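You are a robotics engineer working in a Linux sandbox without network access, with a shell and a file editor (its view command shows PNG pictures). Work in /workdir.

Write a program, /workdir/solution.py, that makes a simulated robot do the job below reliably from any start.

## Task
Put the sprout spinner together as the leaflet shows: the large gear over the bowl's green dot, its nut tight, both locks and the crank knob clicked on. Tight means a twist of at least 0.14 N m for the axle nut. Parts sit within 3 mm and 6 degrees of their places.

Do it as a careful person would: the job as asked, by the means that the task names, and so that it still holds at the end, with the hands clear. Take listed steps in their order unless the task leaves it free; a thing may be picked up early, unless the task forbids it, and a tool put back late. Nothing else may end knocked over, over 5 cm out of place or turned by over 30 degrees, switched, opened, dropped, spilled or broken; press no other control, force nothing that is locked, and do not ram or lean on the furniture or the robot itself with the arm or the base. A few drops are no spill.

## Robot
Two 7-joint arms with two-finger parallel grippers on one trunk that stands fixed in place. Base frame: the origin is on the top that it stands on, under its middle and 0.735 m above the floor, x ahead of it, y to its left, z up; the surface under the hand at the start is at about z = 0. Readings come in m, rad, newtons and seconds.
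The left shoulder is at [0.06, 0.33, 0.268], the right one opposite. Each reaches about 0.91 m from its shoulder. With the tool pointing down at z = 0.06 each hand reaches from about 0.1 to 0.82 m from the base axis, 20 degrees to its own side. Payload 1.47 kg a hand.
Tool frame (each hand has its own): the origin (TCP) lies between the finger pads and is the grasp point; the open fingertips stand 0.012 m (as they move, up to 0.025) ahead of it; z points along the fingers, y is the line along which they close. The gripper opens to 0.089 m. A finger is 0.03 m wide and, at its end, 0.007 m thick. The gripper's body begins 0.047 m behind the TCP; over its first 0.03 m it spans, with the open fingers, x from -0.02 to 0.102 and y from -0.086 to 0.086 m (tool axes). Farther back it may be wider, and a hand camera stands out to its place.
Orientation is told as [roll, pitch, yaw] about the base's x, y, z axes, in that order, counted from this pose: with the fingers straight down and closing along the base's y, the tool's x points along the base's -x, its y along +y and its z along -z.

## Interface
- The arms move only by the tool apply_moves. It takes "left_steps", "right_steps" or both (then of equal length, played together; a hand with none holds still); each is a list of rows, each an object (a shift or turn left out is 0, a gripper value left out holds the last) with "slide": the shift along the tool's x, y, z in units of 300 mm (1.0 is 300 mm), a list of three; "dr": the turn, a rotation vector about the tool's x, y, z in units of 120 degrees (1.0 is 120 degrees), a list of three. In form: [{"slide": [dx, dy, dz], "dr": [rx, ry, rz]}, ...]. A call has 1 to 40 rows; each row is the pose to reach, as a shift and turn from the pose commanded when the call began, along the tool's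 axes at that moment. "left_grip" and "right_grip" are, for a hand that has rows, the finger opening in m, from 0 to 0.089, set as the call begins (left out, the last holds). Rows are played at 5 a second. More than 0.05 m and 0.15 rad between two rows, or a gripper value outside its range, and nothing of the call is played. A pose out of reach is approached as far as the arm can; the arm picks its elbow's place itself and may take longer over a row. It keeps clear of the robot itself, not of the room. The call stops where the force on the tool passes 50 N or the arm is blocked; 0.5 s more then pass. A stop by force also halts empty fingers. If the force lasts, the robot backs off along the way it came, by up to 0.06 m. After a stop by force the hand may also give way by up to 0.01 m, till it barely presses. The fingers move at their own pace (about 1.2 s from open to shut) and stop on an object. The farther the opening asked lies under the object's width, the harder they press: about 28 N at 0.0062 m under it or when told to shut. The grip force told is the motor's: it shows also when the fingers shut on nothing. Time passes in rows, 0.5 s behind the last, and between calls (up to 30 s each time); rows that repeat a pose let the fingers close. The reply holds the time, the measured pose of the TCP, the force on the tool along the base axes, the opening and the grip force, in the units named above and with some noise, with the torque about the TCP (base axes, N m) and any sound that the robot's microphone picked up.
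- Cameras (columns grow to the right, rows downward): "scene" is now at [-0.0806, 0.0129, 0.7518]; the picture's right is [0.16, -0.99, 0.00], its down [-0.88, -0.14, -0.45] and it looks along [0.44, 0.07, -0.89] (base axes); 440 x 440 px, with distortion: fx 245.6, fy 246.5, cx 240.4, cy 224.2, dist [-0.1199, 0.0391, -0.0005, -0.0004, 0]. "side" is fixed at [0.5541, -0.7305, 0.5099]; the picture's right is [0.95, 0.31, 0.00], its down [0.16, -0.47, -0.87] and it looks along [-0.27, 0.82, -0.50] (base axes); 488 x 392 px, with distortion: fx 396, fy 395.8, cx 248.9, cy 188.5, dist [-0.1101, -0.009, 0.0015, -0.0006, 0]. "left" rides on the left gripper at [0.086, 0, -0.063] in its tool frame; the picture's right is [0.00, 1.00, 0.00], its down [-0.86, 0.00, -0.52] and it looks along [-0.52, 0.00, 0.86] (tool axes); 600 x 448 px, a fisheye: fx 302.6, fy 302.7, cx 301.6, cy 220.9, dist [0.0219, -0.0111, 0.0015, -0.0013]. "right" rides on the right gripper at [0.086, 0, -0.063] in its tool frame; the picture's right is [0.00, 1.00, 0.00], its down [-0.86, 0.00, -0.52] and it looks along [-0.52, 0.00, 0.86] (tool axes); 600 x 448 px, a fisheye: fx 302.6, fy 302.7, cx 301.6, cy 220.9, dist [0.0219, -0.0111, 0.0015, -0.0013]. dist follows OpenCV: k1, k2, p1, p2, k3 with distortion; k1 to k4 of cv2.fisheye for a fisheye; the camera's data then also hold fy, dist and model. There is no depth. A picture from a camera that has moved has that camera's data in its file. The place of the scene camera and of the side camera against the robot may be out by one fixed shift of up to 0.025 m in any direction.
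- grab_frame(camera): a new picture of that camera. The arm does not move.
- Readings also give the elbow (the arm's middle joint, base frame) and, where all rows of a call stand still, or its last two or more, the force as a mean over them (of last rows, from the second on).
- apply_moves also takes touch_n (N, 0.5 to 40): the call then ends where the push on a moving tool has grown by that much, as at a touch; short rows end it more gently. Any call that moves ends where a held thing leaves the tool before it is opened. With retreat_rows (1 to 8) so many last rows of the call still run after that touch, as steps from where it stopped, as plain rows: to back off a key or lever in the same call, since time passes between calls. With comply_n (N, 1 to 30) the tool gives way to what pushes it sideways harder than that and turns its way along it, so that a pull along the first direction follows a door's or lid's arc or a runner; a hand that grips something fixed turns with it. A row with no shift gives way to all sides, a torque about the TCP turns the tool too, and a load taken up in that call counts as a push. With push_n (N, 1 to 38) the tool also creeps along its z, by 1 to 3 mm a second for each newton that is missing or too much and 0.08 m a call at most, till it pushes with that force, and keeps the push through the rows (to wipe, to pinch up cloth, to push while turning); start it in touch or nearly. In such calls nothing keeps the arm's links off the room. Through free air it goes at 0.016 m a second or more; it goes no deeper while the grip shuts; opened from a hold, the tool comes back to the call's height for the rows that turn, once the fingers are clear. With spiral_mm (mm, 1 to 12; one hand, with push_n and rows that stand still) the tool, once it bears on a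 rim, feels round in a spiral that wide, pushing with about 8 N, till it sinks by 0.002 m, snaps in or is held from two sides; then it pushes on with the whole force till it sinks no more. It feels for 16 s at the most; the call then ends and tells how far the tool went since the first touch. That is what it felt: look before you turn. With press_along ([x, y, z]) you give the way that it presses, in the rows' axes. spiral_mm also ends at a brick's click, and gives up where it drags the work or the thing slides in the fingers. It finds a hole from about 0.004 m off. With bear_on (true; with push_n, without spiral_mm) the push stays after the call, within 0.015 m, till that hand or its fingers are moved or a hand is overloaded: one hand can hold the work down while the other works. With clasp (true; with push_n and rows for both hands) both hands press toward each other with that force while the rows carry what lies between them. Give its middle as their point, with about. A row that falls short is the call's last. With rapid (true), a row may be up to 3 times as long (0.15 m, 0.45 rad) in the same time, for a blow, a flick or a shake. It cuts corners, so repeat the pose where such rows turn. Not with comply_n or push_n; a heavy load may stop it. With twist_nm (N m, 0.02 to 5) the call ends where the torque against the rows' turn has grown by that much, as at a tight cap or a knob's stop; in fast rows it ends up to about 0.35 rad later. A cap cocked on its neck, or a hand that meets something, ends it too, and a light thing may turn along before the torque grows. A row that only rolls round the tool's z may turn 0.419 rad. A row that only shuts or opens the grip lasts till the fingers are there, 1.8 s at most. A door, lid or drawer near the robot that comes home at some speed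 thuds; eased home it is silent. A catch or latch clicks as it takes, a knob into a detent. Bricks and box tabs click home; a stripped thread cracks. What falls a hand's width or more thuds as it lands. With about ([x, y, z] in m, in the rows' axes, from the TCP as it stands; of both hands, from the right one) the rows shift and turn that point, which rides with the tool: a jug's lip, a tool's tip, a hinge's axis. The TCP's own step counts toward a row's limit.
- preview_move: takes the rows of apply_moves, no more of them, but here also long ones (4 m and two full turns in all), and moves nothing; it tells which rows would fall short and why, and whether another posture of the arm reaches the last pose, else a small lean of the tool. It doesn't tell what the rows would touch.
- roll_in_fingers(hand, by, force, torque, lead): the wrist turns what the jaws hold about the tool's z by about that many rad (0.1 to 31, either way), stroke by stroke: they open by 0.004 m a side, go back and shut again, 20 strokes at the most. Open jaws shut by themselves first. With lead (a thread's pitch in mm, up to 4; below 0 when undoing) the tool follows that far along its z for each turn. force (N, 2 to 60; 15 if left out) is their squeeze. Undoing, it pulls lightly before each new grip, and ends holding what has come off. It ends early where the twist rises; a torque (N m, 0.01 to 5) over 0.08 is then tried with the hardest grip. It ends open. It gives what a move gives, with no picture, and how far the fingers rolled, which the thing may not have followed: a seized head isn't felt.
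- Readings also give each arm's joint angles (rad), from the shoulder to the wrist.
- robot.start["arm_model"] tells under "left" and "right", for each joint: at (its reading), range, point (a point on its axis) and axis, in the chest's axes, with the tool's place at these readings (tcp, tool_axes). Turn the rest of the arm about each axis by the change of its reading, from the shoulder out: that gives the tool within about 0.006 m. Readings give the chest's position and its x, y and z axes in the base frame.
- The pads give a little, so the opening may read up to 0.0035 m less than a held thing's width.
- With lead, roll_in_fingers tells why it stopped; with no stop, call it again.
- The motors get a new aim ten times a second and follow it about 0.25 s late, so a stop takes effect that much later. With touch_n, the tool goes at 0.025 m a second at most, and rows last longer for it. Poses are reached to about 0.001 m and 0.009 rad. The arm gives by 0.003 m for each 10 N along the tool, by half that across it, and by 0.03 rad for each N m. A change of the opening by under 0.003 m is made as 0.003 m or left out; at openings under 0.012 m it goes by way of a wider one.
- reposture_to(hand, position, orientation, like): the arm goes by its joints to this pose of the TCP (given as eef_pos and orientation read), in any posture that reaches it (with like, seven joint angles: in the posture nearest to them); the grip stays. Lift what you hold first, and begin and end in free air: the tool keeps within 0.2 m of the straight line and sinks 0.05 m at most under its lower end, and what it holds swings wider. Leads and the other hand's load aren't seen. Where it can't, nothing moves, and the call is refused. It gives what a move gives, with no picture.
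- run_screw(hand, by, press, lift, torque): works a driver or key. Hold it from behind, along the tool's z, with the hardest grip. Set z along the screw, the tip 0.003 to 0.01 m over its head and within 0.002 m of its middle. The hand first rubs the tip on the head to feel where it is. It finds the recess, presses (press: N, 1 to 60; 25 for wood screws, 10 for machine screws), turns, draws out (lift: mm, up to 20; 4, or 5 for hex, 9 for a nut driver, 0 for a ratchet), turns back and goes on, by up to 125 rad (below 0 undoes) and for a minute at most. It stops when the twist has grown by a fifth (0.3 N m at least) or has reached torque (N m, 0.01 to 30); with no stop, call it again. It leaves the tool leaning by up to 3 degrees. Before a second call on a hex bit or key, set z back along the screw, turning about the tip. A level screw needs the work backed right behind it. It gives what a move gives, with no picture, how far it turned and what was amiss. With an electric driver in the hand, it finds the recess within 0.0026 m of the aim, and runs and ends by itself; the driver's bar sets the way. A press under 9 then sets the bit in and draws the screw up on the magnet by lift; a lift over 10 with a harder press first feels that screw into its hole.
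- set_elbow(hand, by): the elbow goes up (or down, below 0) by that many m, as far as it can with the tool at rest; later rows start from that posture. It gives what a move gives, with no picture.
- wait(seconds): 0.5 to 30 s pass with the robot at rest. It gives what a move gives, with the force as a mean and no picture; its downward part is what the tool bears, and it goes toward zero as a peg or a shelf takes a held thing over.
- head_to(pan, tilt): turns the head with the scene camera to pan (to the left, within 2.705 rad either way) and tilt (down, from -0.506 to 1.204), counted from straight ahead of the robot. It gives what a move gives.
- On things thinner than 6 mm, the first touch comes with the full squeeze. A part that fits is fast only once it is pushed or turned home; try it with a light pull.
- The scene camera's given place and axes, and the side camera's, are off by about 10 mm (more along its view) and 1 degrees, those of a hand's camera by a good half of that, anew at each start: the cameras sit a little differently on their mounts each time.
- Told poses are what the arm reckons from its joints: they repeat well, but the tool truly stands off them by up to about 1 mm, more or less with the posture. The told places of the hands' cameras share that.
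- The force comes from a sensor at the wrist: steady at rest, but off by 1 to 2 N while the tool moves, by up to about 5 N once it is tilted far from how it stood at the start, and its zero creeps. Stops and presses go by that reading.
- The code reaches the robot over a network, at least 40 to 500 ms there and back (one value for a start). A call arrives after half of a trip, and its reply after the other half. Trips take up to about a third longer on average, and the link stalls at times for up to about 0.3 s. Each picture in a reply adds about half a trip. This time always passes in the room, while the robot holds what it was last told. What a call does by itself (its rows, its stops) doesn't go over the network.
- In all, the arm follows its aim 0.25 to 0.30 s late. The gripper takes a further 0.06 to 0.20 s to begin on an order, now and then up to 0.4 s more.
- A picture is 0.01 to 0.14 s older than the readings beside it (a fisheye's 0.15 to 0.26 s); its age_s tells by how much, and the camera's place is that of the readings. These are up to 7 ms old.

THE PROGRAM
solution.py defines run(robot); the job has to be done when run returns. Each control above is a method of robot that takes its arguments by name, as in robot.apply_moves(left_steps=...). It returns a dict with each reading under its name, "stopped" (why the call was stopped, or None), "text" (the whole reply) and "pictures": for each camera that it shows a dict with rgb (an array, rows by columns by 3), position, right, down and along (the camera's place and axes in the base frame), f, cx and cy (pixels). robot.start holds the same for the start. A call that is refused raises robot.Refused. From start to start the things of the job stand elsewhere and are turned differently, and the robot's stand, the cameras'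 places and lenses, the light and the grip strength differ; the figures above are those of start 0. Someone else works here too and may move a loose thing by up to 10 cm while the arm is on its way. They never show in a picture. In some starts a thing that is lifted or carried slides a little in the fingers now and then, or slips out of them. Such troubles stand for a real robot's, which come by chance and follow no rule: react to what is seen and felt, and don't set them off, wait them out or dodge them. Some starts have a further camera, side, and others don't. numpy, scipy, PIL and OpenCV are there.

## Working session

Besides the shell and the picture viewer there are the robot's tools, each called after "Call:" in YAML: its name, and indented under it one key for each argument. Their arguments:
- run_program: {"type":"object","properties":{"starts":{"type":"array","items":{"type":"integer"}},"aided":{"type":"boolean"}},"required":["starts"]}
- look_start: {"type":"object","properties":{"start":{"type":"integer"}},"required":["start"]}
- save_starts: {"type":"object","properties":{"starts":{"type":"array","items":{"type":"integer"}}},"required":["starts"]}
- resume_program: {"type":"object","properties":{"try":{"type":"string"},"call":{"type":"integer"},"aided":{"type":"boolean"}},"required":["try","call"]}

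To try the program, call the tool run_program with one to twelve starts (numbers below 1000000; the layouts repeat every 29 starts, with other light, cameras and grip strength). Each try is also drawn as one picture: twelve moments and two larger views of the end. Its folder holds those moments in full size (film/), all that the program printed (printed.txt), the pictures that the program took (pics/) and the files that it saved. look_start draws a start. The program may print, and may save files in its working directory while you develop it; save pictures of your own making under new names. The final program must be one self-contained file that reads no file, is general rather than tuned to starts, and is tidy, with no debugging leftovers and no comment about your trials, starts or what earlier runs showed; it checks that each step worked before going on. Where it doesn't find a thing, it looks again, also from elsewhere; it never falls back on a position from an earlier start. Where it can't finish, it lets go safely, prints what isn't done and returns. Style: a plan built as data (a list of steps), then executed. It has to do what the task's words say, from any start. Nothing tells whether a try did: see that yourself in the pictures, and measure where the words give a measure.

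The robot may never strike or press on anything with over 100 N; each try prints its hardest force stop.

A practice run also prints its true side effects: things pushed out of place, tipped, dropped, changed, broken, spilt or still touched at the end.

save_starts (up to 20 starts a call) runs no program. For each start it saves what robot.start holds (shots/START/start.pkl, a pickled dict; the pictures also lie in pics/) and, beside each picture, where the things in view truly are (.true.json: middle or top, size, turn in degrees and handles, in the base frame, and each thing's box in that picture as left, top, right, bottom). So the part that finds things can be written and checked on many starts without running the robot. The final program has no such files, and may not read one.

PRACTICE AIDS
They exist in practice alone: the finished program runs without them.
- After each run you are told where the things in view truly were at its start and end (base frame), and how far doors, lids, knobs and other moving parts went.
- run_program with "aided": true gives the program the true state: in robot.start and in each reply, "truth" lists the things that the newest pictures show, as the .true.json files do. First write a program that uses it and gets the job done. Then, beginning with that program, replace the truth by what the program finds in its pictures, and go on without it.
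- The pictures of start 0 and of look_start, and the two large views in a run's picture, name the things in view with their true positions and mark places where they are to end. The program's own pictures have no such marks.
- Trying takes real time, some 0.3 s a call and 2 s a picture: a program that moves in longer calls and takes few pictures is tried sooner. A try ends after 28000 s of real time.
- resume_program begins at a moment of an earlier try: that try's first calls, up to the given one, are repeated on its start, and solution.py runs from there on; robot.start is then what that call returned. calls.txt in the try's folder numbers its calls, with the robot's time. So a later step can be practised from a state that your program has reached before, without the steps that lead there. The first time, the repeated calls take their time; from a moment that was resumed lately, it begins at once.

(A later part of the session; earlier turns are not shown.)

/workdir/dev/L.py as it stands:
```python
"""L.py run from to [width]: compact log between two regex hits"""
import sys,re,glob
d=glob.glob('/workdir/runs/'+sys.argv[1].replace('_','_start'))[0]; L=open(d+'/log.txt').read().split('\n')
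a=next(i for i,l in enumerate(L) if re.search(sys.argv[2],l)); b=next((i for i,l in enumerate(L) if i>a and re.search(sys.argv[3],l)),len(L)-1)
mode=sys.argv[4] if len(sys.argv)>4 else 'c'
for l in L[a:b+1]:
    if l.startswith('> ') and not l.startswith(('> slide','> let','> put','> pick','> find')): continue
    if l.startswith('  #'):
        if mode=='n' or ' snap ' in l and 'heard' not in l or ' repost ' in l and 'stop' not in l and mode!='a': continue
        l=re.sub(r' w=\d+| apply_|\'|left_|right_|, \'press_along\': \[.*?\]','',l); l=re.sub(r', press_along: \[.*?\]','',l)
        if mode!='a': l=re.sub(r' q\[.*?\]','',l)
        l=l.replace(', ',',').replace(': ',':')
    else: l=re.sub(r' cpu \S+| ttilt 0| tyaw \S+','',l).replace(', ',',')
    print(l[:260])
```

```bash
cd /workdir; python dev/L.py 038_197 "STEP 10" "STEP 11" c | cut -c1-260 | head -90
```

```text
=== STEP 10 large gear onto the axle call 278 t=484
< best_nearby q 0.25 large gear mid[168.1,-392.9,13.8] tilt 13.3 yaw -71.1 ERR[-0.7,0.2,-1.8] ttilt 13
< best_nearby q 0.57 large gear mid[168.0,-392.7,14.3] tilt 13.4 yaw -84.0 ERR[-0.8,0.4,-1.3] ttilt 13
< locate large gear mid[168.0,-392.7,14.3] tilt 13.4 yaw -84.0 ERR[-0.8,0.4,-1.3] ttilt 13
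< next_move right a-45 u11 d3.0 t32 SEAT
> pick_up large gear right
  #283 t=503.5 {steps:1,grip:0.0111} p[216.6,-433.8,130.3] F[1.1,-0.3,-0.3] M[0.05,0.16,0.02] gap 11.1
  #286 t=507.9 {steps:12,touch_n:6} p[176.1,-415.1,57.1] F[1.1,0.4,0.7] M[-0.02,0.08,0.03] gap 11.1
  #287 t=509.9 {steps:7,touch_n:6} p[170.1,-416.5,47.9] F[0.9,1.0,0.4] M[-0.1,0.08,0.08] gap 11.1
  #288 t=510.9 {steps:2} p[170.4,-416.6,46.8] F[0.8,1.0,0.5] M[-0.1,0.05,0.08] gap 11.1
  #289 t=512.0 {steps:2} p[170.4,-416.5,47.8] F[0.6,0.8,0.5] M[-0.08,0.03,0.07] gap 11.1
  #290 t=513.7 {steps:11,touch_n:2} p[170.6,-416.5,46.7] F[1.2,0.8,1.8] M[-0.09,0.11,0.06] gap 11.1 stopped in row 6 (right hand):the force on the tool changed by as much as was asked; the commanded pose now lies on the rows line,as far along as the tool got
  #291 t=514.9 {steps:1,grip:0.0} p[170.5,-416.5,46.7] F[0.9,0.8,1.0] M[-0.12,0.1,0.08] gap 6.9
  #292 t=516.1 {steps:3,touch_n:12} p[170.1,-416.6,54.8] F[1.2,0.8,-0.1] M[-0.09,0.12,0.06] gap 6.9
  #293 t=518.8 {steps:10,touch_n:12} p[170.7,-416.2,96.3] F[0.5,0.8,0.2] M[-0.08,0.02,0.06] gap 6.9
< pick_up q 0.30 seen 0.58 large gear mid[167.4,-392.7,63.9] tilt 13.9 yaw -84.0 ERR[-1.4,0.4,48.3] ttilt 13
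< check_hold q 0.13 seen 1.00 far 0.16 change [-0.1,-0.0,-0.6,1.2,-0.0,-0.1] large gear mid[270.9,-195.1,141.2] tilt 1.3 yaw 36.3 ERR[-5.0,5.8,-1.3] ttilt 9
< check_spinner True q 0.58 seen 0.82 lid mid[319.3,-195.1,100.5] tilt 0.0 yaw -88.9 ERR[0.3,-0.1,0.5]
> slide_on large gear right
  #299 t=527.8 {steps:2} p[285.7,-173.9,171.8] F[-1.0,-0.9,1.1] M[0.2,-0.02,0.18] gap 6.9
  #300 t=529.4 {steps:5,touch_n:6} p[285.9,-174.4,157.2] F[-1.6,-0.5,1.3] M[0.18,-0.06,0.2] gap 6.9
  #301 t=530.4 {steps:2} p[286.5,-173.3,155.7] F[-1.2,-0.9,1.3] M[0.23,-0.02,0.21] gap 6.9
  #302 t=531.4 {steps:2} p[286.6,-173.5,156.7] F[-1.0,-0.7,1.4] M[0.22,0.01,0.17] gap 6.9
  #303 t=533.5 {steps:32,touch_n:3} p[286.3,-174.3,152.4] F[-1.7,-0.8,1.7] M[0.24,-0.04,0.23] gap 6.9 stopped in row 8 (right hand):the force on the tool changed by as much as was asked; the commanded pose now lies on the rows line,as far along as the tool got
  #304 t=535.3 {steps:6,push_n:5.4} p[286.5,-173.6,151.7] F[-1.8,-0.4,4.2] M[0.13,-0.02,0.23] gap 6.9
  #305 t=537.9 {steps:10,push_n:5.4} p[285.6,-172.8,151.7] F[-1.0,0.0,4.5] M[0.2,0.07,0.16] gap 6.9
  #306 t=540.5 {steps:10,push_n:5.4} p[283.2,-171.6,151.3] F[-1.8,-1.3,5.2] M[0.09,0.04,0.2] gap 7.2
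  #307 t=543.1 {steps:10,push_n:5.4} p[285.4,-172.7,151.2] F[-0.6,-0.5,4.7] M[0.14,0.03,0.19] gap 7.2
  #308 t=545.8 {steps:10,push_n:5.4} p[287.9,-174.2,151.3] F[-2.7,0.7,5.6] M[0.18,0.06,0.17] gap 7.2
  #309 t=548.5 {steps:10,push_n:5.4} p[289.5,-175.8,151.3] F[-2.4,0.2,5.4] M[0.17,0.0,0.2] gap 7.2
  #310 t=551.0 {steps:10,push_n:5.4} p[286.8,-173.4,151.4] F[-0.3,-0.6,5.2] M[0.17,0.07,0.18] gap 7.2
  #311 t=559.7 {steps:6,push_n:11.4,spiral_mm:4} p[283.6,-169.7,139.3] F[-2.2,0.7,3.8] M[0.17,0.02,0.14] gap 6.9 the right tool went since the first touch:[-0.0032,0.0036,-0.0122] stopped in row 6 (right hand):it sank and bears again,or is held from two sides;
  #312 t=561.5 {steps:6,push_n:5.4} p[283.4,-170.2,136.5] F[-1.5,0.1,1.7] M[0.25,-0.01,0.17] gap 6.9
  #313 t=563.3 {steps:6,push_n:5.4} p[283.5,-170.1,133.0] F[-0.8,-0.5,2.3] M[0.23,0.02,0.19] gap 6.9
  #314 t=565.1 {steps:6,push_n:5.4} p[283.7,-170.0,132.1] F[-1.4,-1.1,4.5] M[0.13,0.0,0.22] gap 6.9
  #315 t=567.8 {steps:10,push_n:5.4} p[281.3,-168.7,131.4] F[-2.0,-0.7,4.8] M[0.1,0.11,0.12] gap 6.9
< slide_on True short 4.0 off [-3.8,4.2]
  #316 t=569.6 {steps:6,push_n:9.4} p[281.0,-169.0,128.8] F[-1.3,-0.3,4.0] M[0.2,0.01,0.19] gap 6.9
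> let_go right
  #317 t=570.8 {steps:1,grip:0.0111} p[280.9,-169.2,127.7] F[-1.4,-0.9,1.6] M[0.2,-0.04,0.22] gap 10.8
  #318 t=574.2 {steps:14,touch_n:12} p[251.1,-133.3,172.8] F[-1.2,-0.5,1.2] M[0.13,-0.04,0.18] gap 10.8
  #319 t=576.2 {steps:1,grip:0.0888} p[251.1,-133.3,172.7] F[-1.3,-0.4,1.3] M[0.12,-0.05,0.17] gap 88.8
> find_spinner
   refine q 0.70 seen 0.71 lid mid[319.2,-195.6,100.1] tilt 0.1 yaw 91.3 ERR[0.2,-0.6,0.1]
   refine q 0.64 seen 1.00 large gear mid[271.0,-195.1,95.8] tilt 0.1 yaw 53.7 ERR[-0.0,0.9,-1.7]
< inspect large gear mid[271.2,-196.7,97.0] tilt 0.0 yaw 53.7 ERR[0.2,-0.7,-0.5]
=== STEP 11 screw the nut tight call 336 t=598
```

```bash
cd /workdir; python dev/L.py 038_191 "STEP 6" "STEP 7" c | cut -c1-260 | head -90; grep -n "check_spinner\|find_spinner" runs/038_start191/log.txt | grep "^[0-9]*:<" | cut -c1-200
```

```text
=== STEP 6 click the first lock on call 165 t=292
< best_nearby q 0.65 lock mid[179.8,-395.5,10.0] tilt 0.0 yaw -16.0 ERR[-1.2,0.5,-0.0]
< best_nearby q 0.60 lock mid[180.3,-395.6,10.0] tilt 0.0 yaw -13.6 ERR[-0.7,0.4,-0.0]
< locate lock mid[180.3,-395.6,10.0] tilt 0.0 yaw -13.6 ERR[-0.7,0.4,-0.0]
< next_move right a-30 u11 d2.5 t30 SEAT
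> pick_up lock right
  #170 t=305.0 {steps:1,grip:0.03} p[225.3,-413.7,112.6] F[-0.3,-0.3,-0.6] M[0.05,-0.02,-0.03] gap 29.6
< take_hold TROUBLE the lock is no longer where it was
< pick_up TROUBLE the lock is no longer where it was
PRINT click the first lock on: the lock is no longer where it was
  #174 t=312.1 {steps:1,grip:0.0888} p[174.1,-436.2,116.9] F[1.1,0.2,-1.8] M[0.12,0.12,0.09] gap 88.7
< best_nearby q 0.64 lock mid[180.9,-395.5,10.0] tilt 0.0 yaw -15.7 ERR[-0.1,0.5,-0.0]
< best_nearby q 0.59 lock mid[181.0,-395.5,10.0] tilt 0.0 yaw -18.1 ERR[0.0,0.5,-0.0]
< locate lock mid[181.0,-395.5,10.0] tilt 0.0 yaw -18.1 ERR[0.0,0.5,-0.0]
< next_move right a-30 u11 d2.5 t30 SEAT
> pick_up lock right
  #179 t=322.0 {steps:1,grip:0.03} p[226.7,-414.1,113.1] F[-0.2,-0.4,-0.5] M[0.06,-0.01,-0.03] gap 30.4
  #182 t=326.3 {steps:12,touch_n:6} p[189.1,-396.5,44.6] F[-0.5,-0.4,-0.4] M[0.07,-0.05,-0.05] gap 30.4
  #183 t=328.6 {steps:8,touch_n:6} p[183.7,-396.7,33.6] F[-0.1,-0.2,-0.6] M[0.04,0.03,-0.04] gap 30.4
  #184 t=329.6 {steps:2} p[182.6,-397.4,34.7] F[-0.5,-0.4,-0.6] M[0.08,-0.01,-0.07] gap 30.4
  #185 t=330.6 {steps:2} p[182.5,-396.3,33.7] F[-0.5,-0.3,-0.7] M[0.07,-0.02,-0.06] gap 30.4
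  #186 t=332.0 {steps:1,grip:0.0} p[182.5,-396.3,33.7] F[-0.4,-0.5,-0.7] M[0.09,-0.01,-0.08] gap 17.7
  #187 t=333.3 {steps:3,touch_n:12} p[183.4,-396.3,41.6] F[-0.9,-0.4,-0.8] M[0.09,-0.02,-0.07] gap 17.7
  #188 t=335.9 {steps:10,touch_n:12} p[182.4,-396.0,83.9] F[-0.4,-0.3,-0.6] M[0.05,0.0,-0.05] gap 17.7
< pick_up q 0.42 seen 0.64 lock mid[181.4,-395.1,60.1] tilt 0.2 yaw -18.1 ERR[0.4,0.9,50.1]
< check_hold q 0.00 seen 0.00 far 0.00 change [0.0,0.0,0.0,-0.0,0.0,-0.0] lock mid[318.1,-295.9,135.1] tilt 0.3 yaw -1.4 ERR[0.1,1.1,0.1]
< check_spinner True q 0.55 seen 0.38 lid mid[324.1,-204.0,100.1] tilt 0.1 yaw -93.4 ERR[0.1,0.0,0.1]
> slide_on lock right
  #193 t=343.1 {steps:2} p[319.1,-296.4,158.7] F[-0.7,-0.8,0.1] M[0.12,-0.09,-0.08] gap 17.7
  #194 t=344.9 {steps:5,touch_n:6} p[319.9,-296.8,140.2] F[-0.5,-0.8,0.1] M[0.12,-0.07,-0.07] gap 17.7
  #195 t=345.9 {steps:2} p[319.8,-296.8,141.3] F[-0.9,-0.7,-0.1] M[0.11,-0.11,-0.07] gap 17.7
  #196 t=347.0 {steps:2} p[319.5,-295.4,140.7] F[-0.8,-0.8,-0.1] M[0.11,-0.11,-0.07] gap 17.7
  #197 t=349.3 {steps:17,touch_n:3} p[320.2,-295.3,134.9] F[-0.8,-0.9,0.4] M[0.13,-0.1,-0.09] gap 17.7 stopped in row 9 (right hand):the force on the tool changed by as much as was asked; the commanded pose now lies on the rows line,as far along as the tool go
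  #198 t=351.1 {steps:6,push_n:3.9} p[320.1,-295.5,134.7] F[1.2,0.6,4.9] M[0.2,-0.27,-0.08] gap 17.7
  #199 t=366.8 {steps:6,push_n:9.9,spiral_mm:4} p[311.9,-302.3,125.1] F[2.3,0.8,7.5] M[0.15,-0.16,-0.09] gap 17.7 the right tool went since the first touch:[-0.008,-0.007,0.0]
  #200 t=368.6 {steps:6,push_n:3.9} p[311.6,-302.4,125.1] F[2.5,1.7,4.3] M[0.14,-0.18,-0.07] gap 17.7
< slide_on True short -0.7 off [-7.8,-6.0]
  #201 t=370.4 {steps:6,push_n:13.9} p[311.7,-302.1,123.9] F[2.0,-1.5,13.0] M[0.1,-0.07,-0.1] gap 17.7 heard:snap
> let_go right
  #202 t=372.1 {steps:1,grip:0.03} p[311.6,-302.1,123.9] F[-0.8,-0.8,-0.1] M[0.11,-0.08,-0.08] gap 29.6
  #203 t=375.5 {steps:14,touch_n:12} p[340.4,-296.9,175.1] F[-0.9,-0.6,-0.2] M[0.08,-0.1,-0.06] gap 29.6
  #204 t=377.3 {steps:1,grip:0.0888} p[340.3,-296.9,174.9] F[-0.8,-0.6,-0.3] M[0.08,-0.08,-0.06] gap 88.7
> find_spinner
   refine q 0.75 seen 0.95 lid mid[335.8,-214.4,100.0] tilt 0.2 yaw -106.8 ERR[-0.2,-0.4,0.0]
=== STEP 7 click the second lock on call 208 t=384
123:< check_spinner cpu 0.0 True q 0.68 seen 0.37 bowl mid[326.9, -202.3, 42.5] tilt 0.0 yaw -89.5 ERR[-0.1, -0.3, -0.8] ttilt 0 tyaw -90.0
185:< check_spinner cpu 0.0 True q 0.75 seen 0.49 bowl mid[327.3, -202.2, 42.6] tilt 0.0 yaw -89.3 ERR[0.3, -0.2, -0.6] ttilt 0 tyaw -90.0
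244:< check_spinner cpu 0.0 True q 0.74 seen 0.15 bowl mid[326.9, -202.5, 42.8] tilt 0.0 yaw -89.9 ERR[-0.1, -0.5, -0.5] ttilt 0 tyaw -90.0
331:< check_spinner cpu 0.0 True q 0.55 seen 0.38 lid mid[324.1, -204.0, 100.1] tilt 0.1 yaw -93.4 ERR[0.1, 0.0, 0.1] ttilt 0 tyaw -93.0
393:< check_spinner cpu 0.0 True q 0.64 seen 0.65 lid mid[335.9, -213.9, 100.2] tilt 0.1 yaw -106.9 ERR[-0.1, 0.1, 0.2] ttilt 0 tyaw -107.0
453:< check_spinner cpu 0.0 True q 0.68 seen 0.81 lid mid[335.9, -214.4, 98.7] tilt 0.1 yaw -107.2 ERR[-0.1, 0.6, -1.3] ttilt 0 tyaw -107.0
511:< check_spinner cpu 0.0 True q 0.79 seen 0.37 lid mid[335.8, -215.7, 99.8] tilt 0.0 yaw -106.9 ERR[-1.2, -1.7, -0.2] ttilt 0 tyaw -107.0
610:< check_spinner cpu 0.0 True q 0.76 seen 0.70 lid mid[336.0, -214.9, 100.0] tilt 0.1 yaw -107.0 ERR[-1.0, 0.1, -0.0] ttilt 0 tyaw -107.0
712:< check_spinner cpu 0.0 False q 0.33 seen 0.15 lid mid[335.0, -219.4, 99.8] tilt 0.0 yaw -107.1 ERR[-1.0, -1.4, -0.2] ttilt 0 tyaw -111.0
728:< check_spinner cpu 0.0 True q 0.33 seen 0.13 lid mid[336.1, -218.8, 98.8] tilt 0.0 yaw -111.6 ERR[0.1, -0.8, -1.2] ttilt 0 tyaw -111.0
```

```bash
cd /workdir; cat dev/src/85_handling.py
```

```text
# ---------------------------------------------------------------- handling parts

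GUARD_FORCE, LIGHT_PUSH, SLIDING_FORCE, HEAVIEST_PART = 6, 4, 20, 5
NUT_TORQUE, NUT_LEAD, NUT_LEAST_TURNS = 0.19, 1.0, 3
NUT_SWEEP, LONG_STROKE_ROOM = 45, 0.21


@dataclass(frozen=True)
class Seat:
    """Where and how a part is fitted: on which `host`, and `at` which place of it in millimetres.

    `heights` are those of the part's foot above the table, in millimetres: where it clears all that is mounted, where
    it may first touch, and where pushing lightly leaves it. `sweep` is how many degrees it is turned to and fro to
    find its way in. `finish` makes it fast and lets go of it, which takes it down by `travel` more.
    """
    kind: Kind
    host: Kind
    at: tuple
    heights: tuple
    finish: object
    sweep: float = 0
    travel: float = 0

    @property
    def tolerance(self):
        """How far off its height the part may seem, and still be in and not caught on something."""
        return min((self.heights[1] - self.heights[2]) / 2, 4.5) * MM

    def pose(self, space):
        host = levelled(space.mounted_part(self.host).pose)
        T = host @ shift(np.array([*self.at, self.heights[2]]) * MM - host[2, 3] * Z)
        return meshed(T, space.mounted_part(SMALL_GEAR).pose) if self.kind is LARGE_GEAR else T

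    def site(self, space):
        lift = (self.heights[0] - self.heights[2]) * MM
        return Site(self.pose(space), lift, self.sweep * DEG, upright=self.finish is screw_tight)


def meshed(large, small):
    """The large gear's pose, turned so that its teeth pass between those of the small one."""
    toward = angle_about(Z, X, place_of(large - small))
    phase = (yaw_of(small) - toward) * SMALL_GEAR.teeth + (yaw_of(large) - toward - math.pi) * LARGE_GEAR.teeth
    return large @ spin(Z, wrap(math.pi - phase) / LARGE_GEAR.teeth)


def take_hold(space, thing, arm, band, tool):
    """Shuts a hand on a thing, at about the planned tool pose, and gives the thing's pose as a last look shows it."""
    kind, grip = thing.kind, inverse(thing.pose) @ tool
    arm.set_fingers(band.ajar)
    space.travel(arm, backed(tool), [tool])
    found = fit(kind, thing.pose, [view_of(space, thing, space.snap(arm))], slack(1, 0.3, 1, 0.5), (4, *FINE))
    if found.quality < 0.2 or length(carry(found.pose, kind.middle) - thing.middle) > 4 * MM:
        raise Trouble(f'the {kind.name} is no longer where it was')
    tool = found.pose @ grip
    space.setbacks.append((arm, backed(tool)))
    arm.engaged = True
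    if arm.feel_to(tool @ shift(-0.012 * Z), 5 * MM, GUARD_FORCE) or arm.feel_to(tool, 2 * MM, GUARD_FORCE):
        raise Trouble(f'the fingers met something on their way to the {kind.name}')
    arm.settle(tool)
    if length(place_of(arm.tool - tool)) > 2.5 * MM:
        raise Trouble(f'the fingers do not get to the {kind.name}')
    if band is CRANK_PIN:  # Fingertips that bear on the gear keep it from tipping about its pin.
        arm.feel_to(shift(-3.5 * MM * axis_of(found.pose)) @ tool, 0.4 * MM, 2)
    arm.set_fingers(0)
    if not -3.5 * MM < arm.gap - band.shut < 3.5 * MM:
        raise Trouble(f'the fingers did not shut on the {kind.name} as they should')
    space.setbacks.pop()
    return found.pose


def pick_up(space, thing, arm, band, tool):
    """Takes a part and lifts it, and sets it back if it snags or something else hangs on it."""
    grip, lift = inverse(thing.pose) @ tool, present_site(space, thing).lift
    thing.pose = take_hold(space, thing, arm, band, tool)
    arm.load, arm.band, arm.grip = thing, band, grip
    arm.hold = centred(thing.kind, band, inverse(arm.tool) @ thing.pose)
    start = arm.tool
    for height in (8 * MM, lift):
        snagged = arm.feel_to(shift(height * Z) @ start, 5 * MM, 2 * GUARD_FORCE)
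        if snagged or arm.force_at_rest - arm.read('contact_force')[2] > HEAVIEST_PART:
            arm.feel_to(start, 2 * MM, SLIDING_FORCE)
            let_go(space, arm)
            raise Trouble(f'the {thing.kind.name} does not lift freely')


def centred(kind, band, hold):
    """A part's pose in the tool, as the pads leave it: its band midway between them and flat against them."""
    middle = np.array([*band.at, np.mean(band.z)]) * MM
    flat = unit(axis_of(hold) * [1, 0, 1])
    R = Rotation.from_rotvec(np.cross(axis_of(hold), flat)).as_matrix() @ hold[:3, :3]
    if kind.eared:
        R = turn(flat, wrap(angle_about(flat, R[:, 1], Y), math.pi)) @ R
    return pose(R, carry(hold, middle) * [1, 0, 1] - R @ middle)


def check_hold(arm, view):
    """Corrects the pose of the held part by what the hand's own camera shows of it, by much only on good evidence.

    The part can slide down and swing between the pads, but only a large one shows its swing. The large gear's teeth
    would mislead a wide search, so it gets many narrow ones.
    """
    thing, kind, closing = arm.load, arm.load.kind, arm.tool[:3, 1]
    axes = np.c_[np.cross(closing, axis_of(thing.pose)), closing, axis_of(thing.pose)]
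    view, across = (view.up_to(thing.middle), 0.5) if kind is LARGE_GEAR else (view, 0.1)

    def moved(slid, swung, aside, down, swing, reaches):
        leeway = np.array([aside, across, down, 0.1, 0.2 if kind.small else swing, 2 if kind.teeth else 1e-3])
        guess = shift(-slid * MM * Z) @ about(thing.middle, spin(closing, swung * DEG)) @ thing.pose
        return fit(kind, guess, [view], leeway * np.repeat([MM, DEG], 3), (*reaches, *FINE), axes)

    near = moved(0, 0, 0.7, 0.8, 1, (4,))
    if kind is LARGE_GEAR:
        others = [moved(slid, swung, 1, 1, 2, (4,)) for slid in range(0, 9, 2) for swung in range(-12, 13, 4)]
    else:
        others = [moved(slid, 0, 1, 4, 4, (12, 8, 5)) for slid in ((0, 5, 10) if kind.wide else (0,))]
    far = max(others, key=lambda found: found.quality)
    found = far if far.quality > 1.3 * near.quality else near
    if found.quality > PLAUSIBLE:
        thing.pose, arm.hold = found.pose, inverse(arm.tool) @ found.pose


def placings(space, arm, site):
    """The poses that the held part may have at a site, and a cost for each.

    The crank pin is kept off the robot's side, where the hand would have little room to fit the knob.
    """
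    kind = arm.load.kind
    frames = alike(kind, site.pose)
    if kind not in (LID, LARGE_GEAR):
        frames = frames @ spin(Z, angle_about(Z, arm.grip[:3, 1], Y))
    cramping = 4 * ramp(frames[:, 0, 0], -0.4, -0.85) * (kind is LARGE_GEAR)
    return frames, site.costs(space, arm.load, arm.band, [arm], frames @ arm.grip)[0] + cramping


def carry_to(space, arm, site):
    """Brings the held part to above a site, and gives the pose that it is to have there."""
    frames, costs = placings(space, arm, site)
    above, down = shift(site.lift * Z) @ frames @ inverse(arm.hold), shift(-site.lift * Z)
    space.reach_best([(arm, above, costs)], then=lambda tool: [down @ tool, backed(down @ tool)])
    return frames[np.argmin([arm.miss(tool) for tool in above])]


def let_go(space, arm):
    """Opens the fingers a little, draws the hand back along them, and opens them wide."""
    thing, arm.load = arm.load, None
    arm.set_fingers(arm.band.ajar if thing else min(arm.gap + 12 * MM, WIDEST))
    arm.feel_to(backed(arm.tool), 5 * MM, 2 * GUARD_FORCE)
    arm.engaged = False
    space.open_hand(arm)


def put_down(space, arm, site):
    target = carry_to(space, arm, site)
    check_hold(arm, space.snap(arm))
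    tool = target @ inverse(arm.hold)
    if not arm.feel_to(shift(6 * MM * Z) @ tool, 5 * MM, GUARD_FORCE):
        arm.feel_to(shift(-4 * MM * Z) @ tool, 0.8 * MM, 2)
    let_go(space, arm)


def move_spinner(space, T):
    """Slides and turns all that is mounted so that the spinner's body comes to a pose, or to that pose turned round."""
    body = spinner_body(space).pose
    turned = about(place_of(body), spin(Z, wrap(yaw_of(T) - yaw_of(body), math.pi)))
    motion = shift(place_of(T - body) * [1, 1, 0]) @ turned
    for thing in space.mounted:
        thing.pose = motion @ thing.pose


def spinner_body(space):
    """The part to know the spinner's place by: its lid if that is on, and else its bowl."""
    return [thing for thing in space.mounted if thing.kind.eared][-1]


def check_spinner(space, view):
    """Tells whether a view shows the spinner where it was, and corrects its place, the more the steeper the view."""
    body = spinner_body(space)
    found = fit(body.kind, body.pose, [view_of(space, body, view)], slack(1.5, 0.7, 0.1, 0.5), (5, *FINE))
    change = untwist(inverse(body.pose) @ found.pose)
    if found.quality < LIKELY or found.share_seen < 0.1 or length(change[:2]) > 3.5 * MM:
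        return False
    trust = 0.7 * ramp(unit(view.eye - carry(body.pose, body.kind.rings[0].centre))[2], 0.25, 0.6)
    move_spinner(space, body.pose @ twist(trust * change))
    return True


def find_spinner(space):
    """Finds the spinner anew with a free hand."""
    body, top = spinner_body(space), [thing for thing in space.mounted if thing.kind.wide][-1]
    for search in (False, True, True):
        if search:
            view, centre = look_at(space, top.middle, 0.36, from_above, top), top.middle
            height = top.pose[2, 3] + top.kind.rings[0].z * MM
            for _, place in sightings(top.kind, [view], centre - 0.2, centre + 0.2, height)[:1]:
                move_spinner(space, shift(place - centre) @ body.pose)
        views = [view_of(space, body, view) for view in look_twice(space, body)]
        found = refine(body.kind, scan(body.kind, [body.pose], views, 2.5 * MM), views, slack(3, 0.1, 0.1, 10))
        if found.quality > PLAUSIBLE:
            return move_spinner(space, found.pose)
    raise Trouble('the spinner is not in sight')


def seat_cost(space, seat, way=np.zeros(3)):
    """The least cost of working at a seat if the spinner stood some way off, and then a little nearer to the robot."""
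    body = spinner_body(space).pose
    move_spinner(space, shift(way - 0.01 * X) @ body)
    cost = seat.site(space).table(space, Thing(seat.kind, pose()))[0].min()
    move_spinner(space, body)
    return cost


def best_slide(space, seat):
    """A short way over free table that takes the spinner to where a hand gets at a seat."""
    ways = np.linspace(0.02, 0.1, 5)[:, None, None] * heading(circle(12))
    bowls = moved_balls(shift(ways + (BOARD_TOP + MM) * Z) @ space.mounted_part(BOWL).pose, BOWL.skin)
    ways = ways[np.minimum.accumulate(space.clearance(bowls, space.mounted)) > 4 * MM]
    costs = np.array([seat_cost(space, seat, way) for way in ways]) + 20 * ramp(length(ways), 0.04, 0.1)
    if not np.isfinite(costs).any():
        raise Trouble(f'there is no place near by where a hand gets at the seat of the {seat.kind.name}')
    return ways[costs.argmin()]


def bring_within_reach(space, seat):
    """Slides the spinner by the lid's handle if a seat seems out of reach. Failing that, it is tried where it is."""
    if np.isfinite(seat_cost(space, seat)) or space.failures > 4:
        return
    find_spinner(space)
    lid, way = space.mounted_part(LID), best_slide(space, seat)
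    arm, band, tool, _ = next_move(space, lid, Site(shift(way) @ lid.pose))
    take_hold(space, lid, arm, band, tool)
    start = arm.tool
    arm.feel_to(shift(way + 3 * MM * unit(way)) @ start, 2 * MM, SLIDING_FORCE)
    move_spinner(space, shift(place_of(arm.tool - start)) @ lid.pose)
    let_go(space, arm)
    find_spinner(space)
    if not np.isfinite(seat_cost(space, seat)):
        raise Trouble('the spinner has not slid far enough')


def find_crank_pin(space):
    """Sets the turn of the large gear from pictures that show its crank pin beyond doubt."""
    gear, views = space.mounted_part(LARGE_GEAR), []
    for lean in (0.15, 0, 0.35, -0.3):
        pin = carry(gear.pose, np.r_[CRANK, 21] * MM)
        view = look_at(space, pin, 0.16, from_near(Z + lean * gear.pose[:3, 0]), gear)
        views.append(view_of(space, gear, view))
        found = refine(LARGE_GEAR, gear.pose, views, slack(1, 0.5, 0.5, 5), rough=False)
        if found.quality < PLAUSIBLE:
            find_spinner(space)
            views.clear()
            continue
        second, best = np.sort(mark_evidence(LARGE_GEAR, found.pose, views)[1])[-2:]
        if best > max(1.5, 1.4 * second):
            gear.pose = levelled(found.pose)
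            return
    if not space.on_spinner(next_part(space, KNOB)):
        raise Trouble('the crank pin does not show')


def slide_on(arm, seat, target):
    """Lowers the held part onto its seat, feeling for the way in if it catches; False if there is none."""
    def tool_at(height):
        return shift(Z * (height - target[2, 3])) @ target @ inverse(arm.hold)

    def short():
        return arm.load.pose[2, 3] - target[2, 3]

    def turn_to(angle):
        now = angle_about(Z, tool_at(0)[:3, 1], arm.tool[:3, 1])
        arm.press(LIGHT_PUSH, list(about(place_of(target), spin(Z, np.linspace(0, angle - now, 11)[1:])) @ arm.tool))

    ready = tool_at(seat.heights[1] * MM + 4 * MM)
    arm.go(tool_at(arm.load.pose[2, 3]))
    if arm.feel_to(ready, 5 * MM, GUARD_FORCE):
        return False
    arm.settle(ready)
    arm.feel_to(tool_at(target[2, 3] - MM), MM, 3)
    shares = (0.5, 1, 0.3, -0.4, -1, 0) if seat.kind.teeth else ()
    turning = [functools.partial(turn_to, share * seat.sweep * DEG) for share in shares]
    spiral = functools.partial(arm.press, 10, spiral_mm=4)
    for tactic in [functools.partial(arm.press, LIGHT_PUSH), *turning, spiral, *turning]:
        before = short()
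        tactic()
        while -7 * MM < short() < before - 1.5 * MM:
            before = short()
            arm.press(LIGHT_PUSH)
        if short() < seat.tolerance:
            return short() > -7 * MM
    return False


def rest(space, arm):
    arm.press(8)
    let_go(space, arm)


def push_till_click(space, arm, thing, forces):
    """Pushes ever harder till one more part has clicked on. The push leans toward the arm's base, since the arm gives
    outward, and toward the middle of the bowl, which would else tip."""
    outward = (thing.middle - space.mounted[0].middle) * [1, 1, 0]
    lean = 0.2 * arm.tool[2, 2] * unit((thing.middle - arm.base) * [1, 1, 0])
    lean -= 0.15 * unit(outward) * ramp(length(outward), 0.06, 0.09)
    before = space.link.clicks
    for force in forces:
        if space.link.clicks <= before:
            arm.press(force, lean=lean)


def push_with_fingertips(space, thing):
    top = carry(thing.pose, thing.kind.height * Z)
    tools = pose(turn(Z, circle(24)) @ FINGERS_DOWN, top + (fingertip(0) + 0.035) * Z)
    arm = space.reach_best([(arm, tools, 0) for arm in space.arms], then=lambda tool: [shift(-0.035 * Z) @ tool])
    start = min(tools, key=arm.miss)
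    arm.set_fingers(0)
    arm.settle(start)
    arm.engaged = True
    if arm.feel_to(shift(-0.04 * Z) @ start, 2 * MM, 3):
        push_till_click(space, arm, thing, (18, 25, 33))
    arm.go(start)
    arm.engaged = False


def click(space, arm):
    """Pushes the part home: in the grip, and then with the shut fingertips on its top if it is not fast."""
    thing, wanted = arm.load, space.clicks_wanted + 1
    if space.link.clicks < wanted:
        push_till_click(space, arm, thing, (14, 18, 22))
    let_go(space, arm)
    for _ in range(2):
        if space.link.clicks < wanted:
            push_with_fingertips(space, thing)
    if space.link.clicks < wanted:
        raise Trouble(f'the {thing.kind.name} does not click')


def secure(space):
    """Clicks on again any part that was heard to pop off."""
    for thing in [thing for thing in space.mounted if thing.kind in CLICKING] * 2:
        if space.link.clicks < space.clicks_wanted:
            push_with_fingertips(space, thing)
    if space.link.clicks < space.clicks_wanted:
        raise Trouble('a part that was clicked on has come loose')


def screw_tight(space, arm):
    """Turns the nut down till it takes the torque. One that binds within its first turns is undone again.

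    Beside a column the robot's own long strokes would wedge the hand, so there it is wound back for each short one.
    """
    cramped = min(length((place_of(arm.tool) - other.base)[:2]) for other in space.arms) < LONG_STROKE_ROOM
    stroke, wound_back = 2 * NUT_SWEEP * DEG if cramped else 25, turn(Z, NUT_SWEEP * DEG) @ arm.tool[:3, :3]
    arm.load, rolled = None, 0
    for _ in range(40 if cramped else 4):
        if cramped:
            arm.go(pose(wound_back, place_of(arm.tool)))
        text = arm.command('roll_in_fingers', hand=arm.name, by=stroke, lead=NUT_LEAD, torque=NUT_TORQUE)['text']
        rolled += float(re.search(r'fingers rolled: *([-\d.]+)', text)[1])
        if 'rose to the torque' in text and rolled > NUT_LEAST_TURNS * 2 * math.pi:
            return let_go(space, arm)
    arm.command('roll_in_fingers', hand=arm.name, by=-min(rolled + 3, 25), lead=-NUT_LEAD)
    raise Trouble('the nut does not screw down tight')


def seated_fit(space, thing):
    """The fit of a mounted part in new pictures, which is higher up if the part has caught on something."""
    views = [view_of(space, thing, view) for view in look_twice(space, thing)]
    found = refine(thing.kind, thing.pose, views, slack(1, 0.7, 0.5, 5), rough=False)
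    raised = max((refine(thing.kind, shift(height * MM * Z) @ thing.pose, views, slack(1.5, 2, 2, 5), rough=False)
                  for height in (6, 10, 14, 19)), key=lambda other: other.quality)
    return raised if raised.quality > max(1.25 * found.quality, PLAUSIBLE) else found


def inspect(space, thing, dragged):
    """Looks whether a part that counts as mounted sits in its place, and makes it a loose part again if not."""
    for searched in (dragged, True):
        if searched:
            with contextlib.suppress(Trouble):
                find_spinner(space)
        found = seated_fit(space, thing)
        if found.quality > 0.2 and length(place_of(found.pose - thing.pose)) < 3.5 * MM:
            if thing.kind.eared:
                move_spinner(space, found.pose)
            thing.pose = pose(turn(Z, yaw_of(found.pose)), place_of(thing.pose))
            return
    space.mounted.remove(thing)
    thing.pose, thing.fallen = (found.pose, False) if found.quality > PLAUSIBLE else (thing.pose, True)
    raise Trouble(f'the {thing.kind.name} does not sit in its place')


def fetch(space, seat):
    """Gets a part into a hand with a grip that suits its seat, by way of the table where it needs a new grip."""
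    thing = next_part(space, seat.kind, place_of(seat.pose(space)))
    thing.tries -= 1
    for _ in range(4):
        locate(space, thing)
        seat_site = seat.site(space)
        arm, band, tool, site = next_move(space, thing, seat_site)
        pick_up(space, thing, arm, band, tool)
        if site is seat_site:
            return arm
        put_down(space, arm, site)
    raise Trouble(f'the {seat.kind.name} was put down too often')


def aim(space, arm, seat):
    """Brings the held part to above its seat, checks on both, and gives the pose that the part is to have."""
    for searched in (False, True):
        target = inverse(seat.pose(space)) @ carry_to(space, arm, seat.site(space))
        view = space.snap(arm)
        check_hold(arm, view)
        if check_spinner(space, view) or searched:
            return seat.pose(space) @ target
        find_spinner(space)


def lift_clear(arm):
    arm.feel_to(shift(max(0.135 - arm.load.bottom, 0.01) * Z) @ arm.tool, 5 * MM, 2 * GUARD_FORCE)


def mount(space, seat):
    """Brings a part to its seat, fits it and checks it: by sight, unless its click or its torque has told."""
    secure(space)
    if seat.kind is KNOB:
        find_crank_pin(space)
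    arm = fetch(space, seat)
    thing = arm.load
    for last in (False, True):
        target = aim(space, arm, seat)
        if slide_on(arm, seat, target):
            break
        lift_clear(arm)
        if last:
            raise Trouble(f'the {seat.kind.name} does not go onto its seat')
    drag = place_of(thing.pose - target) * [1, 1, 0]
    dragged = length(drag) > 2.5 * MM
    if dragged and seat.host is not LARGE_GEAR:
        move_spinner(space, shift(drag) @ spinner_body(space).pose)
    seat.finish(space, arm)
    thing.pose = pose(turn(Z, yaw_of(thing.pose)), place_of(seat.pose(space)) - seat.travel * MM * Z)
    space.mounted.append(thing)
    if seat.finish is rest:
        inspect(space, thing, dragged)
    elif dragged:
        with contextlib.suppress(Trouble):
            find_spinner(space)


def withdraw(space):
    """Takes both hands well away from the spinner."""
    secure(space)
    for arm in space.arms:
        if not space.make_way(arm, np.array([[*space.mounted[0].middle, 0.16]])):
            raise Blocked(f'the {arm.name} hand finds no way from the spinner')


def recover(space):
    """Leaves both hands empty and clear, with what they held lying on the table."""
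    for arm in space.arms:
        if arm.load:
            lift_clear(arm)
            put_down(space, arm, min(resting_sites(space, arm.load),
                                     key=lambda site: placings(space, arm, site)[1].min() + 2 * tilt_of(site.pose)))
        elif arm.engaged:
            let_go(space, arm)


def give_up(space):
    """Sets down whatever is still held: on a free spot or else straight below."""
        recover(space)
    for arm in space.arms:
        if arm.load:
            with contextlib.suppress(Trouble):
                arm.feel_to(shift(-arm.load.bottom * Z) @ arm.tool, 3 * MM, 3)
                let_go(space, arm)
```

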